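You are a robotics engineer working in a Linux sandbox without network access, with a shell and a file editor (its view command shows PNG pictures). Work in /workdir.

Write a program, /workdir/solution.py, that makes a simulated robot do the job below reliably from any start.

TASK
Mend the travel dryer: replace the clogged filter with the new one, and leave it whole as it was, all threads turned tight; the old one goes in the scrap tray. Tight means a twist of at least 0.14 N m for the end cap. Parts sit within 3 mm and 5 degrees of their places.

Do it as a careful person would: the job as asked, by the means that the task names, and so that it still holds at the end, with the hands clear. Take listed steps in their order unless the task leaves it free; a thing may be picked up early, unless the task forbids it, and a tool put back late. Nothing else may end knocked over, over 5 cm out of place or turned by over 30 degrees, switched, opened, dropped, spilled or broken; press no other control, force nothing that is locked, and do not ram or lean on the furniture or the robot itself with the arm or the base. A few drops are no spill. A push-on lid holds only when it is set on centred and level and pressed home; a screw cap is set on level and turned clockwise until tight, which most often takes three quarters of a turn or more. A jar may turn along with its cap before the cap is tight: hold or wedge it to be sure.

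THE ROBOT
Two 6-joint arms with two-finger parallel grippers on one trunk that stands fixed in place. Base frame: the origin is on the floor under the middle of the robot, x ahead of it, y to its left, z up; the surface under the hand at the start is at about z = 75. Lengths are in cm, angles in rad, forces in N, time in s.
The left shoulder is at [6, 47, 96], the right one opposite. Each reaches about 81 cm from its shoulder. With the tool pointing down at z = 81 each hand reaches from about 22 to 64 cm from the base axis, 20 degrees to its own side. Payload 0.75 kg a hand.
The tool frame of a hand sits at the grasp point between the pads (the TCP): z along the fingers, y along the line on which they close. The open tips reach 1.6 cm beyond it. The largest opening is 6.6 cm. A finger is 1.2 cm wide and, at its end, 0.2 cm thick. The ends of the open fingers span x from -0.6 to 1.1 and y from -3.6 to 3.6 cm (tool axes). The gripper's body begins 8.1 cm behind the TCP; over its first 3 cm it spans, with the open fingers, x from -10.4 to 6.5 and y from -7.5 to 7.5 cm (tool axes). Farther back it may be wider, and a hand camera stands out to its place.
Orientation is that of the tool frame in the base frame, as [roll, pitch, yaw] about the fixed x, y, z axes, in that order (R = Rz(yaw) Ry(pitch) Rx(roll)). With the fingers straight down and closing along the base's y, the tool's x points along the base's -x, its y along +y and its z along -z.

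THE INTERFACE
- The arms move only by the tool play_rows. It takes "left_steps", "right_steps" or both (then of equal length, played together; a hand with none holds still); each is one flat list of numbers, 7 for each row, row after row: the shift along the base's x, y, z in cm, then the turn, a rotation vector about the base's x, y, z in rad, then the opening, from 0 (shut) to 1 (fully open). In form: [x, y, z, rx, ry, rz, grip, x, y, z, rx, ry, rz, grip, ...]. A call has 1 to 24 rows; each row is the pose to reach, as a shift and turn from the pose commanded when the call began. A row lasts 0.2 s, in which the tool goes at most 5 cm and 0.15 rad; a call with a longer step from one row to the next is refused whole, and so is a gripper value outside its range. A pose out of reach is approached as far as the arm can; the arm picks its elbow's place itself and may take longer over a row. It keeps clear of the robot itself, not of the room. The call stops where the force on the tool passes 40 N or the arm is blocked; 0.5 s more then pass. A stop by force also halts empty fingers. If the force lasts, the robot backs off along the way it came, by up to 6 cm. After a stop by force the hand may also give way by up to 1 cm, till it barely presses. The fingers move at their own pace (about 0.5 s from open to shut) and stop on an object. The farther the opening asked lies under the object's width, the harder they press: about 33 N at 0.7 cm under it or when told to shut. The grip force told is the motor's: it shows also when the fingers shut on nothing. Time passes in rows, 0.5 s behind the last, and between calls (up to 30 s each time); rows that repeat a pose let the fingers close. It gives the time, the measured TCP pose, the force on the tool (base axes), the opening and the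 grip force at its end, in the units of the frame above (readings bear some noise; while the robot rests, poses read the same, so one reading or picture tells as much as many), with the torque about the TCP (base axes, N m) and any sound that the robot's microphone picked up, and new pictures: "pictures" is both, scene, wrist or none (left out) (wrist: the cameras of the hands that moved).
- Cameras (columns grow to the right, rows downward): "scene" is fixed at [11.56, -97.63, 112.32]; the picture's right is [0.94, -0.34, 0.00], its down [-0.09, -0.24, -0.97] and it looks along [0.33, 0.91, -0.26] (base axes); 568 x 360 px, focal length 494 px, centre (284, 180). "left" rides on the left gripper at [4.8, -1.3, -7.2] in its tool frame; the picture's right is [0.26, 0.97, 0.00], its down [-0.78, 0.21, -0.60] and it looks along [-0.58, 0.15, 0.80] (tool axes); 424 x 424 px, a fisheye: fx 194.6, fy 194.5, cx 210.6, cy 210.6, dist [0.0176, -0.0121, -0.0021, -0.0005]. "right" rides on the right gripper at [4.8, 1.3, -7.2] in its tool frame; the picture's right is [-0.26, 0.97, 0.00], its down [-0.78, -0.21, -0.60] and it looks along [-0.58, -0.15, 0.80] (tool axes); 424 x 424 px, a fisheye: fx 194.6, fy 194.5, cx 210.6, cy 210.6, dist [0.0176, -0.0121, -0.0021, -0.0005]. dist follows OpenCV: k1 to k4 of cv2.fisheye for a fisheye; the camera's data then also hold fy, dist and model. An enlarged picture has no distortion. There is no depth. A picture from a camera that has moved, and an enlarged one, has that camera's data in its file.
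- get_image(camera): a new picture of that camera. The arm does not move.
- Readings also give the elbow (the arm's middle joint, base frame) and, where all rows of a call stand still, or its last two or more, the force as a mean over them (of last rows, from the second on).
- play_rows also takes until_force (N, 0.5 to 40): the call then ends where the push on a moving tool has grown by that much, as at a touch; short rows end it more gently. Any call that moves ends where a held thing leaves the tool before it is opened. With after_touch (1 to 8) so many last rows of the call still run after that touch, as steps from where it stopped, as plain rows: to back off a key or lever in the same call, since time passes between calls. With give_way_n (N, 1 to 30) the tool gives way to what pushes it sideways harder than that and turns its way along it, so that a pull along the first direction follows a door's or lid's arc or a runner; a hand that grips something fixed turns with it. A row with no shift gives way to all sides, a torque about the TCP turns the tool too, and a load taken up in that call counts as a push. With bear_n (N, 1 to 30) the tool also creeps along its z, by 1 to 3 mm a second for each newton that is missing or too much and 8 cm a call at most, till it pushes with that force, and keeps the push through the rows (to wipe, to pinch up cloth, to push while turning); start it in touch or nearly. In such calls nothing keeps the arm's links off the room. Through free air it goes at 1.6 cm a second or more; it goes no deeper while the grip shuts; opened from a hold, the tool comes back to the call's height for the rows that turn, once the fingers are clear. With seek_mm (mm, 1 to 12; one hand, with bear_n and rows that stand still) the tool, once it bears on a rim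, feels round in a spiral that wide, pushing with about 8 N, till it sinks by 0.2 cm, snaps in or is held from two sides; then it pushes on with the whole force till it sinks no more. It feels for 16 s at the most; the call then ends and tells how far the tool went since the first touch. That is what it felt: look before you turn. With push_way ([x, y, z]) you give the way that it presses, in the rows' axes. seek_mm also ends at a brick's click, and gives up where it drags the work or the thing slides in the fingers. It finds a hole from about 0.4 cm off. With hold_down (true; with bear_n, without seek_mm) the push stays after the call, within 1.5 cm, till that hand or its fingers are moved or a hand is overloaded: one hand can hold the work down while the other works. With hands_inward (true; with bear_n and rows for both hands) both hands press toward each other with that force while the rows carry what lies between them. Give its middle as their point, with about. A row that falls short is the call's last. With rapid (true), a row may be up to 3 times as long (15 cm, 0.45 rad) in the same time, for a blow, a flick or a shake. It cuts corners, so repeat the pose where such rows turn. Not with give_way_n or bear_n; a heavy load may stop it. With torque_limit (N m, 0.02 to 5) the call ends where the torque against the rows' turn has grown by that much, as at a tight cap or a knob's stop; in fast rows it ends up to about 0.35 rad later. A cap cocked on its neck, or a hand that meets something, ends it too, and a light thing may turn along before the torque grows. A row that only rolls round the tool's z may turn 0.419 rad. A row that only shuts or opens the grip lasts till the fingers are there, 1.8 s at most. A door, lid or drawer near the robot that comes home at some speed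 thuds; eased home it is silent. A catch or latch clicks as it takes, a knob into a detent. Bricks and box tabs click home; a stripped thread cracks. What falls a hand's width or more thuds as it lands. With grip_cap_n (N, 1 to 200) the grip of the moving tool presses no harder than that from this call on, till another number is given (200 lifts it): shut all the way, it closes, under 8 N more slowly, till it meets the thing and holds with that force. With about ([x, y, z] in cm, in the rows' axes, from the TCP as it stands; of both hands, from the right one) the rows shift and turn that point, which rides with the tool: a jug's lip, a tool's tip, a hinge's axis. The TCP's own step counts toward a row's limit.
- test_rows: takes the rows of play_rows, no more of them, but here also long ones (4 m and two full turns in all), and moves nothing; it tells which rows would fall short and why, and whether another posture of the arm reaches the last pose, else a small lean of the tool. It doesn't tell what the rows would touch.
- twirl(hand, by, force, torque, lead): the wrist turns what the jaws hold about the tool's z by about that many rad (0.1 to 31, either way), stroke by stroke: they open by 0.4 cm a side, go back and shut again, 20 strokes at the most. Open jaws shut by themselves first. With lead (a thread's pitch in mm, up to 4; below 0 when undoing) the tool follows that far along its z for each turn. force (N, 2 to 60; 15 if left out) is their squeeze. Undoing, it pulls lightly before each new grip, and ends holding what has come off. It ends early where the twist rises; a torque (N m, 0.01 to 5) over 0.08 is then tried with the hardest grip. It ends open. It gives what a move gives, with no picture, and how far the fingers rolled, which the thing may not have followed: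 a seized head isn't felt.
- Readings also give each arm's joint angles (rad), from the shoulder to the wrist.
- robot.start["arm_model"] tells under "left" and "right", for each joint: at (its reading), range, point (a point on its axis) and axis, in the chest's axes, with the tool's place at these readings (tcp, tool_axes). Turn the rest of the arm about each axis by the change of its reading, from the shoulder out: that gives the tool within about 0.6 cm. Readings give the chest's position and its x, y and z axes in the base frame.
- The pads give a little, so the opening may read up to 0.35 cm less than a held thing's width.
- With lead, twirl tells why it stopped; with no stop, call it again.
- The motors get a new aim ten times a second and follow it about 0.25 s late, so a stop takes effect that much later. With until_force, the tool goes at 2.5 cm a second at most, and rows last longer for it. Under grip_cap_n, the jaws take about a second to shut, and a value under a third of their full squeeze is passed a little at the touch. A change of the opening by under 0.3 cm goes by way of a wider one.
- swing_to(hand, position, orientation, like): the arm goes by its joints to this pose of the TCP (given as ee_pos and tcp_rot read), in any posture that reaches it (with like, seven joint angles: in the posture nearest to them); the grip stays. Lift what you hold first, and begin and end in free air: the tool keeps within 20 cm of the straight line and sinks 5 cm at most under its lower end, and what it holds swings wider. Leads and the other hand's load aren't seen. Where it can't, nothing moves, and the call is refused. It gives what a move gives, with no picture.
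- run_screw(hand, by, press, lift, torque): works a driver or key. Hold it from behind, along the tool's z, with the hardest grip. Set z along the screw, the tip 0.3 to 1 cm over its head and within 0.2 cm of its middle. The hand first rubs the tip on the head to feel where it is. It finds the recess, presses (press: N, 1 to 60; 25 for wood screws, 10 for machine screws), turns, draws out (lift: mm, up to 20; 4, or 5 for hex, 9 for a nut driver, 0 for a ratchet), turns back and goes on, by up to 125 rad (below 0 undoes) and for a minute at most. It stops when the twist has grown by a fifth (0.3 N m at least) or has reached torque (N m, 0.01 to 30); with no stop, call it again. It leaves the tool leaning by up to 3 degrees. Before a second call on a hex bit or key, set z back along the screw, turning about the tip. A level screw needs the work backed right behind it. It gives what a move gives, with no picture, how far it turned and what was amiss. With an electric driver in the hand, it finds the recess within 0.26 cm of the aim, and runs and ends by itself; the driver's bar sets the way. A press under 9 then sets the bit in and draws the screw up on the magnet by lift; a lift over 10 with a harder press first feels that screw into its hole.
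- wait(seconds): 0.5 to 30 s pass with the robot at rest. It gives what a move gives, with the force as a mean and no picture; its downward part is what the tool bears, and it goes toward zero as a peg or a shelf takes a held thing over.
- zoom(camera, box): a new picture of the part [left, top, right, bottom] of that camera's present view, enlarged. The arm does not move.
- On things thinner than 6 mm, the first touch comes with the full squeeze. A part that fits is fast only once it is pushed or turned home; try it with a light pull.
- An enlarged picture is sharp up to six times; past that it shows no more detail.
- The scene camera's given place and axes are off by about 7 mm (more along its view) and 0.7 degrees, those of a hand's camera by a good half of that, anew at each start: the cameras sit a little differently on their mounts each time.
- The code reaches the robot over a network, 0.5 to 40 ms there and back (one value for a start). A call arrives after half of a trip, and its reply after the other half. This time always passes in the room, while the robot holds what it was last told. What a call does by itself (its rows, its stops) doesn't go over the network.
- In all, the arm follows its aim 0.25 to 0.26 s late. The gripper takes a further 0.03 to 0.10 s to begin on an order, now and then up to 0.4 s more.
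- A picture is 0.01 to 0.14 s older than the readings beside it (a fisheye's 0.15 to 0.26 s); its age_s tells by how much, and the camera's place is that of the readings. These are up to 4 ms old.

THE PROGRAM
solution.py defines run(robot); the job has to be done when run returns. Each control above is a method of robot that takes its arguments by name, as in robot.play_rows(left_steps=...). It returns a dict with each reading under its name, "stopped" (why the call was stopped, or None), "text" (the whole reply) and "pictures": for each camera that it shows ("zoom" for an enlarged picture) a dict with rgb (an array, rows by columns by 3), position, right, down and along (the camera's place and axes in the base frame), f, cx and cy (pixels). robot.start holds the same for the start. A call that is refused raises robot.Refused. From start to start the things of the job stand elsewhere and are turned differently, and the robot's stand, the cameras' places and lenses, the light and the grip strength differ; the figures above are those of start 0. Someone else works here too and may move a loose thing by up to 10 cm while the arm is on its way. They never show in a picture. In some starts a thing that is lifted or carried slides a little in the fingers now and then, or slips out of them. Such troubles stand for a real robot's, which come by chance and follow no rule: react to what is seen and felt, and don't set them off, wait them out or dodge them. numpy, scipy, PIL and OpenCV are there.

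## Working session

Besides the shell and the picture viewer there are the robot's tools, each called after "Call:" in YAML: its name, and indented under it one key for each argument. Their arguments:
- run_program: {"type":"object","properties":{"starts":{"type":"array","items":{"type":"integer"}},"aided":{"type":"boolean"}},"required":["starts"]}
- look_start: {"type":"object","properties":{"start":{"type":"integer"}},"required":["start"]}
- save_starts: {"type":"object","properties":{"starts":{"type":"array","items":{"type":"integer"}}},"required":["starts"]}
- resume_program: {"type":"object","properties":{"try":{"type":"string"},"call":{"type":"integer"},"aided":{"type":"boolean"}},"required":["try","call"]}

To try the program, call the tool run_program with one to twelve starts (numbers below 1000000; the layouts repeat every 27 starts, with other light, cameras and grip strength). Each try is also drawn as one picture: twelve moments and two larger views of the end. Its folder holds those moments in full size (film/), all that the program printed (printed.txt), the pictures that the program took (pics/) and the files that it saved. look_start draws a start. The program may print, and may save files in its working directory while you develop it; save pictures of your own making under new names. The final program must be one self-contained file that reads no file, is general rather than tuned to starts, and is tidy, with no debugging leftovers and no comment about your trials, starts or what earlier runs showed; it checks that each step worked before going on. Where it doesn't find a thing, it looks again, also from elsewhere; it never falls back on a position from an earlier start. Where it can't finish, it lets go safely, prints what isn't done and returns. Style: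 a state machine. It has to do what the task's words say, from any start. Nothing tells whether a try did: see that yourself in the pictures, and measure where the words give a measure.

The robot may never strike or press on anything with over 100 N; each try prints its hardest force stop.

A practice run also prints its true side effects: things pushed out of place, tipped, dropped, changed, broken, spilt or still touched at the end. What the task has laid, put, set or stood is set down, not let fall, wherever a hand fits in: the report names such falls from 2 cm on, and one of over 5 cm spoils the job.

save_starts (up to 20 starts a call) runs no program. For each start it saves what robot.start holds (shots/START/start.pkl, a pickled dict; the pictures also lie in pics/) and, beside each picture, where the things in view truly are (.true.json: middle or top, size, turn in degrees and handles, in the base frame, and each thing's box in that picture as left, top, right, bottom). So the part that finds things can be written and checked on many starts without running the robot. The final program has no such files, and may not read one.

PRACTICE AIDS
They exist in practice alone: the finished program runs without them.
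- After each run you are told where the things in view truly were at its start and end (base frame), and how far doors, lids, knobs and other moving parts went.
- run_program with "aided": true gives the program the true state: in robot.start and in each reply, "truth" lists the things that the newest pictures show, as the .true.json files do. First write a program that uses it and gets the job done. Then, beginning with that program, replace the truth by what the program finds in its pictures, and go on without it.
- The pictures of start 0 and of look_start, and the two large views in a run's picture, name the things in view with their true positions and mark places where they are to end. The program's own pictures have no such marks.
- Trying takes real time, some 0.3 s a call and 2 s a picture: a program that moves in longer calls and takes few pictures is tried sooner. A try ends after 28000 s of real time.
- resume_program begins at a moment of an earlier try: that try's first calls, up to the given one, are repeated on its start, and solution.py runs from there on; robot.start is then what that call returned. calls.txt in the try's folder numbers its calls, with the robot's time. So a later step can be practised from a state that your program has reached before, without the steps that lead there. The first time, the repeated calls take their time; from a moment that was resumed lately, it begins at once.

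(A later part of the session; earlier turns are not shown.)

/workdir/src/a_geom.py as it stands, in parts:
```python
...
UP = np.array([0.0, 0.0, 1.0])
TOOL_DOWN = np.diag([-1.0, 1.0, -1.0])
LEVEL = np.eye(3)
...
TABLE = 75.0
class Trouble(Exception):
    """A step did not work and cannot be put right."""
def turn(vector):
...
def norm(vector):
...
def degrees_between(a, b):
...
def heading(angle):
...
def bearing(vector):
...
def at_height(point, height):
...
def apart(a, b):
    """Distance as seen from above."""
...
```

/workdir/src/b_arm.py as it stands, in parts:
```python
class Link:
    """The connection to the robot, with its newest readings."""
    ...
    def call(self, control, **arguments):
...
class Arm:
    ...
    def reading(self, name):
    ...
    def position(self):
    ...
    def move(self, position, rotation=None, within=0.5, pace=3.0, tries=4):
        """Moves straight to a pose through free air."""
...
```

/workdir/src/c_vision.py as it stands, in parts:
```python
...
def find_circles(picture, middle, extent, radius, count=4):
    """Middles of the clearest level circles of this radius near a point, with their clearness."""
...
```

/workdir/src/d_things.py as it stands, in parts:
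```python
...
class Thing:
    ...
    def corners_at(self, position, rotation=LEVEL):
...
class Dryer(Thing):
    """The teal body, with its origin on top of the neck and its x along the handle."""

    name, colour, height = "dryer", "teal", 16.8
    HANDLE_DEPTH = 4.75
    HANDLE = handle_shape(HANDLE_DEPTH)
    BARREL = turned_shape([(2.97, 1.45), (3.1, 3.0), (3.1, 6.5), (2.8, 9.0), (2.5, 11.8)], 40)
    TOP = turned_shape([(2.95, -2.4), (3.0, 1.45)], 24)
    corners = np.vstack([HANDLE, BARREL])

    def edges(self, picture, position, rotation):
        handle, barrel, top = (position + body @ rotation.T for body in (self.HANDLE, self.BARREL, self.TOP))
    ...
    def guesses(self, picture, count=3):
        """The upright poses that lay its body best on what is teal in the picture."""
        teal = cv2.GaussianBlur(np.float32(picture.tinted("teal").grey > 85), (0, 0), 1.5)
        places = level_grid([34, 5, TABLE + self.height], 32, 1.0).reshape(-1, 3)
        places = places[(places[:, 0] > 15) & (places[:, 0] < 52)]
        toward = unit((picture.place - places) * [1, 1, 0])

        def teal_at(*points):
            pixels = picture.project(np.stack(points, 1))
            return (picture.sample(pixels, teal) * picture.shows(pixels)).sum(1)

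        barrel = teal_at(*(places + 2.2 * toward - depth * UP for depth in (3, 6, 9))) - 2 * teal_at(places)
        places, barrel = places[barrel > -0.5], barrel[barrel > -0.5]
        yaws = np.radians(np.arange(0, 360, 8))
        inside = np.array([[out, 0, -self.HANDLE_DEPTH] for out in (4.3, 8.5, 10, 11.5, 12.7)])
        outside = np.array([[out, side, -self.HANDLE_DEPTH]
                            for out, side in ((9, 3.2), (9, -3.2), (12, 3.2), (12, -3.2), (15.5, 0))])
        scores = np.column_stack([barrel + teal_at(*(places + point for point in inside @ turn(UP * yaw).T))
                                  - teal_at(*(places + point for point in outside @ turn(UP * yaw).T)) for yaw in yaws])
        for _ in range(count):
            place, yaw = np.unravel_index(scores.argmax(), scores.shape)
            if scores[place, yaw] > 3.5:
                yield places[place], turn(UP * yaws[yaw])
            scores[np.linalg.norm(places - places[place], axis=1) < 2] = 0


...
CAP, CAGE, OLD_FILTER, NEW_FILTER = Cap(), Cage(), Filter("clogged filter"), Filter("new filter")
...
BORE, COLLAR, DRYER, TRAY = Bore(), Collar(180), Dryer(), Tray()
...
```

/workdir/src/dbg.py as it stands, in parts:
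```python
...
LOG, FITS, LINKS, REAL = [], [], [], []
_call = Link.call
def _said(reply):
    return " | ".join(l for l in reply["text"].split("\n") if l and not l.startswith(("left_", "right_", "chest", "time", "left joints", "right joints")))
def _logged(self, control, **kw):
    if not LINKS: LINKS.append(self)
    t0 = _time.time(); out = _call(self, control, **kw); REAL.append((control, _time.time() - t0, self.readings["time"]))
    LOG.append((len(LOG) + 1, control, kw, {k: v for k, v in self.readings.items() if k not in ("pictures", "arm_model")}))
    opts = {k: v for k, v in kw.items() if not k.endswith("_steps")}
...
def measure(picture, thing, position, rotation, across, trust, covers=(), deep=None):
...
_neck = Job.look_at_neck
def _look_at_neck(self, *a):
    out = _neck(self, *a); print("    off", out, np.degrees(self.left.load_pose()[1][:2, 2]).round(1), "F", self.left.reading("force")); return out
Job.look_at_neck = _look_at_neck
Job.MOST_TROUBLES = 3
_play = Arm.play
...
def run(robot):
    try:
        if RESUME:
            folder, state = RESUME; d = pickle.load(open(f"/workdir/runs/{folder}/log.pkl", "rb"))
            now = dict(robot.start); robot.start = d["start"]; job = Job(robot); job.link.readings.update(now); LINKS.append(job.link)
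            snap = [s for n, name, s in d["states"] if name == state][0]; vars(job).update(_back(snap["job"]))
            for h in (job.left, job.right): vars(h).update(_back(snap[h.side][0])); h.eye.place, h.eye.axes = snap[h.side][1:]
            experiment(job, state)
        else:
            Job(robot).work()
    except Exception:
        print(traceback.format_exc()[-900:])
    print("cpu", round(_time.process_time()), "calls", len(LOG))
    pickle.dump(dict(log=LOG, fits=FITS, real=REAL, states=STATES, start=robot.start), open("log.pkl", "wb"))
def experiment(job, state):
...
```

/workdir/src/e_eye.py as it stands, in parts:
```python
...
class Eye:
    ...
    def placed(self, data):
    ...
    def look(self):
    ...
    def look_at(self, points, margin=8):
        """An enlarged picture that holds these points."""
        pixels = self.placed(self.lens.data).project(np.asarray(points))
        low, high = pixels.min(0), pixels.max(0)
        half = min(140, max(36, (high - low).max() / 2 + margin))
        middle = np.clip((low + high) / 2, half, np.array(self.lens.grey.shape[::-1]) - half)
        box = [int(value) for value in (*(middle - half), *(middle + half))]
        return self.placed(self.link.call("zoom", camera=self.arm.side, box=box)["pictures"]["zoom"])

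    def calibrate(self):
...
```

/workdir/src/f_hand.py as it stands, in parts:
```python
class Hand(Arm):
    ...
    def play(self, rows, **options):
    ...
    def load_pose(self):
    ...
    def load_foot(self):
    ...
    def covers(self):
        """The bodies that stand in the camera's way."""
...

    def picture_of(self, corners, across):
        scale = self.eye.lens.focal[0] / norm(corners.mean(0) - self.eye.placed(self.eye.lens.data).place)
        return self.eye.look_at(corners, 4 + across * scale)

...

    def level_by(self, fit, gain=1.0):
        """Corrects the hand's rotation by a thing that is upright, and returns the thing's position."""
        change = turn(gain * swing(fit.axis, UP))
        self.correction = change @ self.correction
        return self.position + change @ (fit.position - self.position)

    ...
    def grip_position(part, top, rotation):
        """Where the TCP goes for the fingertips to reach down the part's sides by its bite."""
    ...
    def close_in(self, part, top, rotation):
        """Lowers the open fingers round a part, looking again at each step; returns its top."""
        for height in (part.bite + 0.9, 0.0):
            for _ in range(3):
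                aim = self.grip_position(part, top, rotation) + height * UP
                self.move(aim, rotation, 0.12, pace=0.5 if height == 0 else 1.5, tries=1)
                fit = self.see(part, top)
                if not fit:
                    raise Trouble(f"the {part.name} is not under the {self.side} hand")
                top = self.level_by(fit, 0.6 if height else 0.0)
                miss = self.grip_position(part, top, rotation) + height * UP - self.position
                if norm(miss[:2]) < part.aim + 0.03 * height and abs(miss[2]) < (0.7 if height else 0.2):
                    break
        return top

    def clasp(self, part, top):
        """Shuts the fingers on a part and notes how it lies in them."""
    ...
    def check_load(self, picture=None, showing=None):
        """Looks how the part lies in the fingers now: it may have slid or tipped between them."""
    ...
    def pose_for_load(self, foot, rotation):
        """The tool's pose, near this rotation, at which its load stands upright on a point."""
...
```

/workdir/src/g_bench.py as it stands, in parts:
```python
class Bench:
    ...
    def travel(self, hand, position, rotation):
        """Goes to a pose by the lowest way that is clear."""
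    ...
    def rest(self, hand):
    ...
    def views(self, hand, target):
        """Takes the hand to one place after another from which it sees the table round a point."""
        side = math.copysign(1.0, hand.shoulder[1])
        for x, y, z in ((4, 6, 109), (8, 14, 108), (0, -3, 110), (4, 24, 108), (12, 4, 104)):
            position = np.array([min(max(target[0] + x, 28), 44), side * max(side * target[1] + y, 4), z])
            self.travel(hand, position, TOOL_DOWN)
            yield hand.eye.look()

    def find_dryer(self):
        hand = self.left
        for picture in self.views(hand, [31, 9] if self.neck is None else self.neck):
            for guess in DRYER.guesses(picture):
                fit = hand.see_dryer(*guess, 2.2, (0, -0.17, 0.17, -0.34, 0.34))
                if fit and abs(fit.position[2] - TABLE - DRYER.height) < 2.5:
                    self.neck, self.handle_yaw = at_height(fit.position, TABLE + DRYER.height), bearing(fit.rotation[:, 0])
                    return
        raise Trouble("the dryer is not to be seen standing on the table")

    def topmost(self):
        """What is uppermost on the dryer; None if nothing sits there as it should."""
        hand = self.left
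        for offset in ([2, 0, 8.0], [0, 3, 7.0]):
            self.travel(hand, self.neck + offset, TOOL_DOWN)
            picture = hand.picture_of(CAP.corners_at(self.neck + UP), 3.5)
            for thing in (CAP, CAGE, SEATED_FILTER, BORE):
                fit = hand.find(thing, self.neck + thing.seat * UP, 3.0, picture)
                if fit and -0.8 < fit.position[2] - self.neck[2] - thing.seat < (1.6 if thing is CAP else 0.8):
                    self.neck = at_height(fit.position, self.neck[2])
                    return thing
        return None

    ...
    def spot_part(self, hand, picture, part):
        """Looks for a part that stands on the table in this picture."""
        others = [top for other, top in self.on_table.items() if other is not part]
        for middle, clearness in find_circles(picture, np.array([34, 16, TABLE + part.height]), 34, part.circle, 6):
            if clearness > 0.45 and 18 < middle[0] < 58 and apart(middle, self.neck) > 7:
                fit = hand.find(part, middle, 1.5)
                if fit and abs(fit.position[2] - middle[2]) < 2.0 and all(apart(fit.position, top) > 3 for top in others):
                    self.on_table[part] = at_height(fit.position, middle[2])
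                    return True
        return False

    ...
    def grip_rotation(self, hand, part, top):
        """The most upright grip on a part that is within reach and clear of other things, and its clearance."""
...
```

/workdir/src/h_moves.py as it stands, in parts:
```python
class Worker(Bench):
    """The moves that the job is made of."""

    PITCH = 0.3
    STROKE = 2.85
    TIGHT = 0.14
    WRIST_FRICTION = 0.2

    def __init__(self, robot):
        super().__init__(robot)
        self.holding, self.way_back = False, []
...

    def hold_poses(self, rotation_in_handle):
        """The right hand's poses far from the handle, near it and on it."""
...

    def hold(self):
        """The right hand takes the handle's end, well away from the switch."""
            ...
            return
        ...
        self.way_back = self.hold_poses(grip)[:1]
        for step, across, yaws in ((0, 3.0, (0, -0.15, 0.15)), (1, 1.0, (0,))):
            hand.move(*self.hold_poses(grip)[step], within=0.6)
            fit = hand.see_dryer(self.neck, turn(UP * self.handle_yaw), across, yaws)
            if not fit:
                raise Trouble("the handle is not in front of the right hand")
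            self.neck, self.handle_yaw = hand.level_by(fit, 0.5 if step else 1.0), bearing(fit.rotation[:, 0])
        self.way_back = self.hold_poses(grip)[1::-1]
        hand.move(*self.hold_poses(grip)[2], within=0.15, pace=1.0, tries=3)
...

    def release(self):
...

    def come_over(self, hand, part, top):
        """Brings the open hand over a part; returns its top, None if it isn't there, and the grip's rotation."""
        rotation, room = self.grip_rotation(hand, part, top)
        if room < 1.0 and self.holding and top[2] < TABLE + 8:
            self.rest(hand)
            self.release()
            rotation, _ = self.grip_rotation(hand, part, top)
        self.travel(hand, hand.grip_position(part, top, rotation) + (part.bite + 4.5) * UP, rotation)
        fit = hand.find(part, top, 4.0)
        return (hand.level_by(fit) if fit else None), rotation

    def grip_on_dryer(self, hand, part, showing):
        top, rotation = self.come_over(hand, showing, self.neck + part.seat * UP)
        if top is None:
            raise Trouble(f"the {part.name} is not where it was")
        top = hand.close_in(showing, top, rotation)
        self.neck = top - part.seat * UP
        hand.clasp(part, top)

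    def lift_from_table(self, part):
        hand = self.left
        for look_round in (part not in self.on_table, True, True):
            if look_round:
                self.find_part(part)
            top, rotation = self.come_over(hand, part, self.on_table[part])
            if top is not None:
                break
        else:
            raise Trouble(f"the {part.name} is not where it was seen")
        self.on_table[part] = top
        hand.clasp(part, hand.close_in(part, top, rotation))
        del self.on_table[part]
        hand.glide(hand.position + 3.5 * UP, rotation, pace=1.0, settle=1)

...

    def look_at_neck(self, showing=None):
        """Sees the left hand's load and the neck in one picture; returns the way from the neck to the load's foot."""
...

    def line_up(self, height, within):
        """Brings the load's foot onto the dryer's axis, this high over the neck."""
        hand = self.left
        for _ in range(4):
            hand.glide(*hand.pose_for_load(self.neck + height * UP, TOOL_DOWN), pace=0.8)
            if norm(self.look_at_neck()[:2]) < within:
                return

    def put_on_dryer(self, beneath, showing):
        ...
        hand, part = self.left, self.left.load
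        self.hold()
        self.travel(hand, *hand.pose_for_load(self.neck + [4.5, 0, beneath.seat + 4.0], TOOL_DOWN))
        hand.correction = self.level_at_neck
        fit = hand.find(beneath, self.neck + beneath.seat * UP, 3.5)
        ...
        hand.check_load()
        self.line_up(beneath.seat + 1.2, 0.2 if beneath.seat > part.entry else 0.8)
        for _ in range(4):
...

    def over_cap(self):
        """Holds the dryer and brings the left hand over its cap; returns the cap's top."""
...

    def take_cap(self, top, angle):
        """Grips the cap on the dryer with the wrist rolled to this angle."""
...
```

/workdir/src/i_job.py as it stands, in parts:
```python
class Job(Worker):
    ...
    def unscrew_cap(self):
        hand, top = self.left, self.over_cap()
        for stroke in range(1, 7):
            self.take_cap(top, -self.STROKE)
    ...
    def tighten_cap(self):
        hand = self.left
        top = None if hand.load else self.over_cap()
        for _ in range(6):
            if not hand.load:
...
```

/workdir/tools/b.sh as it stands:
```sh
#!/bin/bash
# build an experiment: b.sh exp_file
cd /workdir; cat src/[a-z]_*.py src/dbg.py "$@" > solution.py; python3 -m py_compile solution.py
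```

View /tmp/m.png

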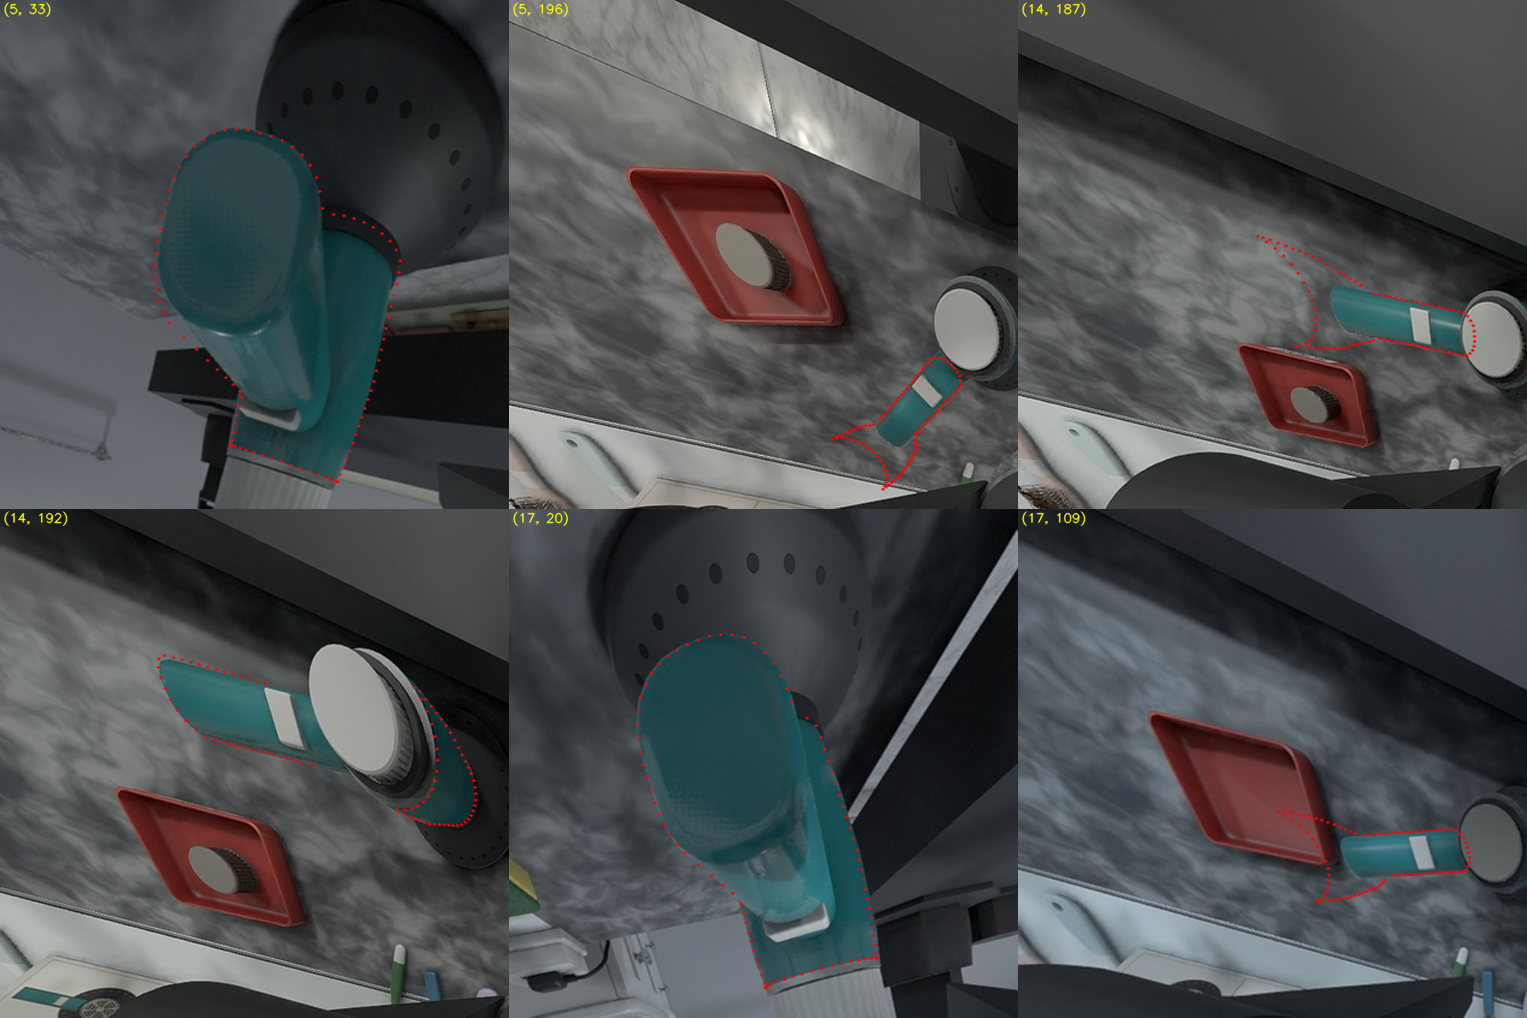

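```bash
cd /workdir; cat > tools/sub.py <<'E'
def sub(path, old, new):
    path='/workdir/src/'+path; s=open(path).read(); assert s.count(old)==1,(path,old,s.count(old)); open(path,'w').write(s.replace(old,new))
def between(path, first, last, new):
    """replaces from `first` up to (not including) `last`"""
    path='/workdir/src/'+path; s=open(path).read(); assert s.count(first)==1,(first,s.count(first)); i=s.index(first); j=s.index(last,i) if last else len(s); open(path,'w').write(s[:i]+new+s[j:])
E
python3 - <<'E'
exec(open('/workdir/tools/sub.py').read())
sub('e_eye.py','''        return self.placed(self.link.call("zoom", camera=self.arm.side, box=box)["pictures"]["zoom"])
''','''        data = self.link.call("zoom", camera=self.arm.side, box=box)["pictures"]["zoom"]
        return self.placed(data) if data["f"] > self.lens.focal[0] else self.look()
''')
sub('e_eye.py','"""An enlarged picture that holds these points."""','"""The most detailed picture that holds these points."""')
between('f_hand.py','    def picture_of(','    def level_by(','''    def sight_length(self, point):
        return norm(point - self.position - self.rotation @ self.eye.place)

    def picture_of(self, corners, across):
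        return self.eye.look_at(corners, 4 + across * self.eye.lens.focal[0] / self.sight_length(corners.mean(0)))

    def see(self, thing, position, across=0.6, tilt=0.04, deep=None):
        """The pose of a round thing that stands about where it is expected; None if it doesn't."""
        picture = self.picture_of(thing.corners_at(position), across)
        fit = measure(picture, thing, position, LEVEL, across, (1, 1, 1, tilt, tilt, 1e-4), self.covers(), deep)
        return fit if fit.share > thing.sure else None

    def see_dryer(self, neck, yaw, across, turns=(0,)):
        """The pose of the dryer near this one, sought from these turns; None if it isn't there."""
        picture, fits = self.picture_of(DRYER.corners_at(neck, turn(UP * yaw)), across), []
        for by in turns:
            fits.append(measure(picture, DRYER, neck + 5 * (heading(yaw) - heading(yaw + by)), turn(UP * (yaw + by)),
                                across, (1.5, 1.5, 1.5, 0.05, 0.05, 0.15), self.covers()))
        fit = max(fits, key=lambda fit: fit.merit)
        return fit if fit.share > DRYER.sure and fit.shares.get(1, 0) + fit.shares.get(2, 0) > 0.6 else None

    def see_circle(self, thing, middle):
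        """Looks closely whether a circle at a thing's level is that thing, upright; returns its pose if so."""
        deep = 0.5 + 0.05 * self.sight_length(middle)
        fit = self.see(thing, middle, 0.45, 0.08, deep)
        return fit if fit and degrees_between(fit.axis, UP) < 12 and abs(fit.position[2] - middle[2]) < deep else None

    def find(self, thing, position, extent, picture=None):
        """The pose of an upright round thing within `extent` of a point; None if it isn't there."""
        for middle, clearness in find_circles(picture or self.eye.look(), position, extent, thing.circle, 3):
            fit = clearness > 0.25 and self.see_circle(thing, middle)
            if fit:
                return fit
        return None

''')
sub('d_things.py','''    name, colour, height = "dryer", "teal", 16.8''','''    name, colour, height, sure = "dryer", "teal", 16.8, 0.45''')
sub('g_bench.py','((4, 6, 109), (8, 14, 108), (0, -3, 110), (4, 24, 108), (12, 4, 104))','((-1, 9, 109), (9, 14, 108), (-1, -3, 110), (4, 24, 108), (12, 4, 104))')
sub('d_things.py','yield places[place], turn(UP * yaws[yaw])','yield places[place], yaws[yaw]')
sub('d_things.py','"""The upright poses that lay its body best on what is teal in the picture."""','"""The places and turns that lay its body best on what is teal in the picture."""')
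sub('d_things.py','axis=1) < 2] = 0','axis=1) < 4] = 0')
sub('g_bench.py','''            picture = hand.picture_of(CAP.corners_at(self.neck + UP), 3.5)
''','''            picture = hand.eye.look()
''')
sub('g_bench.py','''                if fit and -0.8 < fit.position[2] - self.neck[2] - thing.seat < (1.6 if thing is CAP else 0.8):
''','''                if fit:
''')
sub('g_bench.py','''                fit = hand.find(part, middle, 1.5)
                if fit and abs(fit.position[2] - middle[2]) < 2.0 and all(apart(fit.position, top) > 3 for top in others):
''','''                fit = hand.see_circle(part, middle)
                if fit and all(apart(fit.position, top) > 3 for top in others):
''')
sub('h_moves.py','''        for step, across, yaws in ((0, 3.0, (0, -0.15, 0.15)), (1, 1.0, (0,))):
            hand.move(*self.hold_poses(grip)[step], within=0.6)
            fit = hand.see_dryer(self.neck, turn(UP * self.handle_yaw), across, yaws)
            if not fit:
                raise Trouble("the handle is not in front of the right hand")
            self.neck, self.handle_yaw = hand.level_by(fit, 0.5 if step else 1.0), bearing(fit.rotation[:, 0])
''','''        for step, across in enumerate((3.0, 1.0)):
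            hand.move(*self.hold_poses(grip)[step], within=0.6)
            self.sight_dryer(hand, across, 0.5 if step else 1.0)
''')
sub('h_moves.py','''    def hold(self):''','''    def sight_dryer(self, hand, across, gain=1.0):
        """Looks where the dryer stands as this hand has it, and levels the hand by it."""
        fit = hand.see_dryer(self.neck, self.handle_yaw, across, (0, -0.15, 0.15) if across > 2 else (0,))
        if not fit:
            raise Trouble(f"the dryer is not in front of the {hand.side} hand")
        self.neck, self.handle_yaw = hand.level_by(fit, gain), bearing(fit.rotation[:, 0])

    def hold(self):''')
between('h_moves.py','    def come_over(','    def lift_from_table(','''    def come_over(self, hand, part, top):
        """Brings the open hand over a part; returns the grip's rotation."""
        rotation, room = self.grip_rotation(hand, part, top)
        if room < 1.0 and self.holding and top[2] < TABLE + 8:
            self.rest(hand)
            self.release()
            rotation, _ = self.grip_rotation(hand, part, top)
        self.travel(hand, hand.grip_position(part, top, rotation) + (part.bite + 4.5) * UP, rotation)
        return rotation

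    def over_dryer(self, hand, part):
        """Brings the open hand over the dryer's topmost part; returns its top and the grip's rotation."""
        rotation, fit = self.come_over(hand, part, self.neck + part.seat * UP), None
        if hand is self.right:
            self.sight_dryer(hand, 3.0)
            fit = hand.see(part, self.neck + part.seat * UP, 0.9, 0.08)
        fit = fit or hand.find(part, self.neck + part.seat * UP, 4.0)
        if not fit:
            raise Trouble(f"the {part.name} is not where it was")
        top = hand.level_by(fit)
        self.neck = at_height(top, self.neck_height)
        return top, rotation

    def grip_on_dryer(self, hand, part, showing):
        top = hand.close_in(showing, *self.over_dryer(hand, showing))
        self.neck = top - part.seat * UP
        hand.clasp(part, top)

''')
sub('h_moves.py','''            top, rotation = self.come_over(hand, part, self.on_table[part])
            if top is not None:
                break
        else:
            raise Trouble(f"the {part.name} is not where it was seen")
        self.on_table[part] = top
''','''            rotation = self.come_over(hand, part, self.on_table[part])
            fit = hand.find(part, self.on_table[part], 4.0)
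            if fit:
                break
        else:
            raise Trouble(f"the {part.name} is not where it was seen")
        top = self.on_table[part] = hand.level_by(fit)
''')
between('h_moves.py','    def over_cap(','    def take_cap(','')
sub('i_job.py','''        hand, top = self.left, self.over_cap()
''','''        hand = self.left
        self.hold()
        top, _ = self.over_dryer(hand, CAP)
''')
sub('i_job.py','''        top = None if hand.load else self.over_cap()
''','''        self.hold()
        top = None if hand.load else self.over_dryer(hand, CAP)[0]
''')
between('h_moves.py','    def look_at_neck(','    def line_up(','''    def look_at_neck(self, showing=None, across=0.8):
        """Sees the left hand's load and the neck in one picture; returns the way from the neck to the load's foot."""
        hand = self.left
        corners = np.vstack([hand.load.corners_at(*hand.load_pose()), COLLAR.corners_at(self.neck)])
        picture = hand.picture_of(corners, across - 0.5)
        if not (hand.check_load(picture, showing) or hand.check_load(None, showing)):
            raise Trouble(f"the {hand.load.name} does not lie in the fingers as it should")
        fit = measure(picture, COLLAR, self.neck, LEVEL, across, (2, 2, 0.02, 1e-4, 1e-4, 1e-4), hand.covers(), 0)
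        if fit.share < COLLAR.sure:
            raise Trouble("the dryer's neck is not to be seen")
        self.neck = at_height(fit.position, self.neck_height)
        return hand.load_foot() - self.neck

''')
between('h_moves.py','        self.travel(hand, *hand.pose_for_load(self.neck + [4.5','        self.line_up(beneath.seat','''        self.travel(hand, *hand.pose_for_load(self.neck + [-1.5, 0, beneath.seat + 3.0], TOOL_DOWN))
        hand.correction = self.level_at_neck
        self.look_at_neck(across=3.0)
''')
sub('h_moves.py','''        for _ in range(3):
            self.left.play([np.r_[0, 0, 0, -0.03 * UP]] * 3)
            if self.left.reading("torque")[2] > self.TIGHT + self.WRIST_FRICTION:''','''        for _ in range(4):
            self.left.play([np.r_[0, 0, 0, -0.03 * UP]] * 3)
            if self.left.reading("torque")[2] > 2 * self.TIGHT + self.WRIST_FRICTION:''')
sub('h_moves.py','WRIST_FRICTION = 0.2','WRIST_FRICTION = 0.14')
sub('dbg.py','def _look_at_neck(self, *a):\n    out = _neck(self, *a)','def _look_at_neck(self, *a, **k):\n    out = _neck(self, *a, **k)')
sub('dbg.py','    print("cpu"','    print("\\n".join(["."] * 40)); print("cpu"') if False else None
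E
grep -n "see(\|see_dryer(" src/[f-i]_*.py | cut -c1-170
```

```text
src/f_hand.py:49:    def see(self, thing, position, across=0.6, tilt=0.04, deep=None):
src/f_hand.py:55:    def see_dryer(self, neck, yaw, across, turns=(0,)):
src/f_hand.py:67:        fit = self.see(thing, middle, 0.45, 0.08, deep)
src/f_hand.py:101:                fit = self.see(part, top)
src/g_bench.py:67:                fit = hand.see_dryer(*guess, 2.2, (0, -0.17, 0.17, -0.34, 0.34))
src/h_moves.py:36:        fit = hand.see_dryer(self.neck, self.handle_yaw, across, (0, -0.15, 0.15) if across > 2 else (0,))
src/h_moves.py:86:            fit = hand.see(part, self.neck + part.seat * UP, 0.9, 0.08)
src/h_moves.py:170:        fit = self.left.see(part, self.neck + part.seat * UP, tilt=0.15)
src/i_job.py:74:        hand.see(OLD_FILTER, top)
```

```bash
cd /workdir; python3 - <<'E'
exec(open('/workdir/tools/sub.py').read())
sub('g_bench.py','([2, 0, 8.0], [0, 3, 7.0])','([-1, 0, 7.5], [0, 3, 7.5])')
sub('dbg.py','_call = Link.call\n','''_call = Link.call
import builtins
LINES = []
def print(*a):
    line = " ".join(str(x) for x in a); LINES.append(line)
    if not line.startswith(" ") and " #" not in line[:24]: builtins.print(f"#{len(LOG)}", line[-400:])
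''')
sub('dbg.py','''    pickle.dump(dict(log''','''    open("debug.txt", "w").write("\\n".join(LINES))
    pickle.dump(dict(log''')
sub('dbg.py','Job.MOST_TROUBLES = 3','Job.MOST_TROUBLES = 4')
E
tools/b.sh
```

```text
(no output)
```

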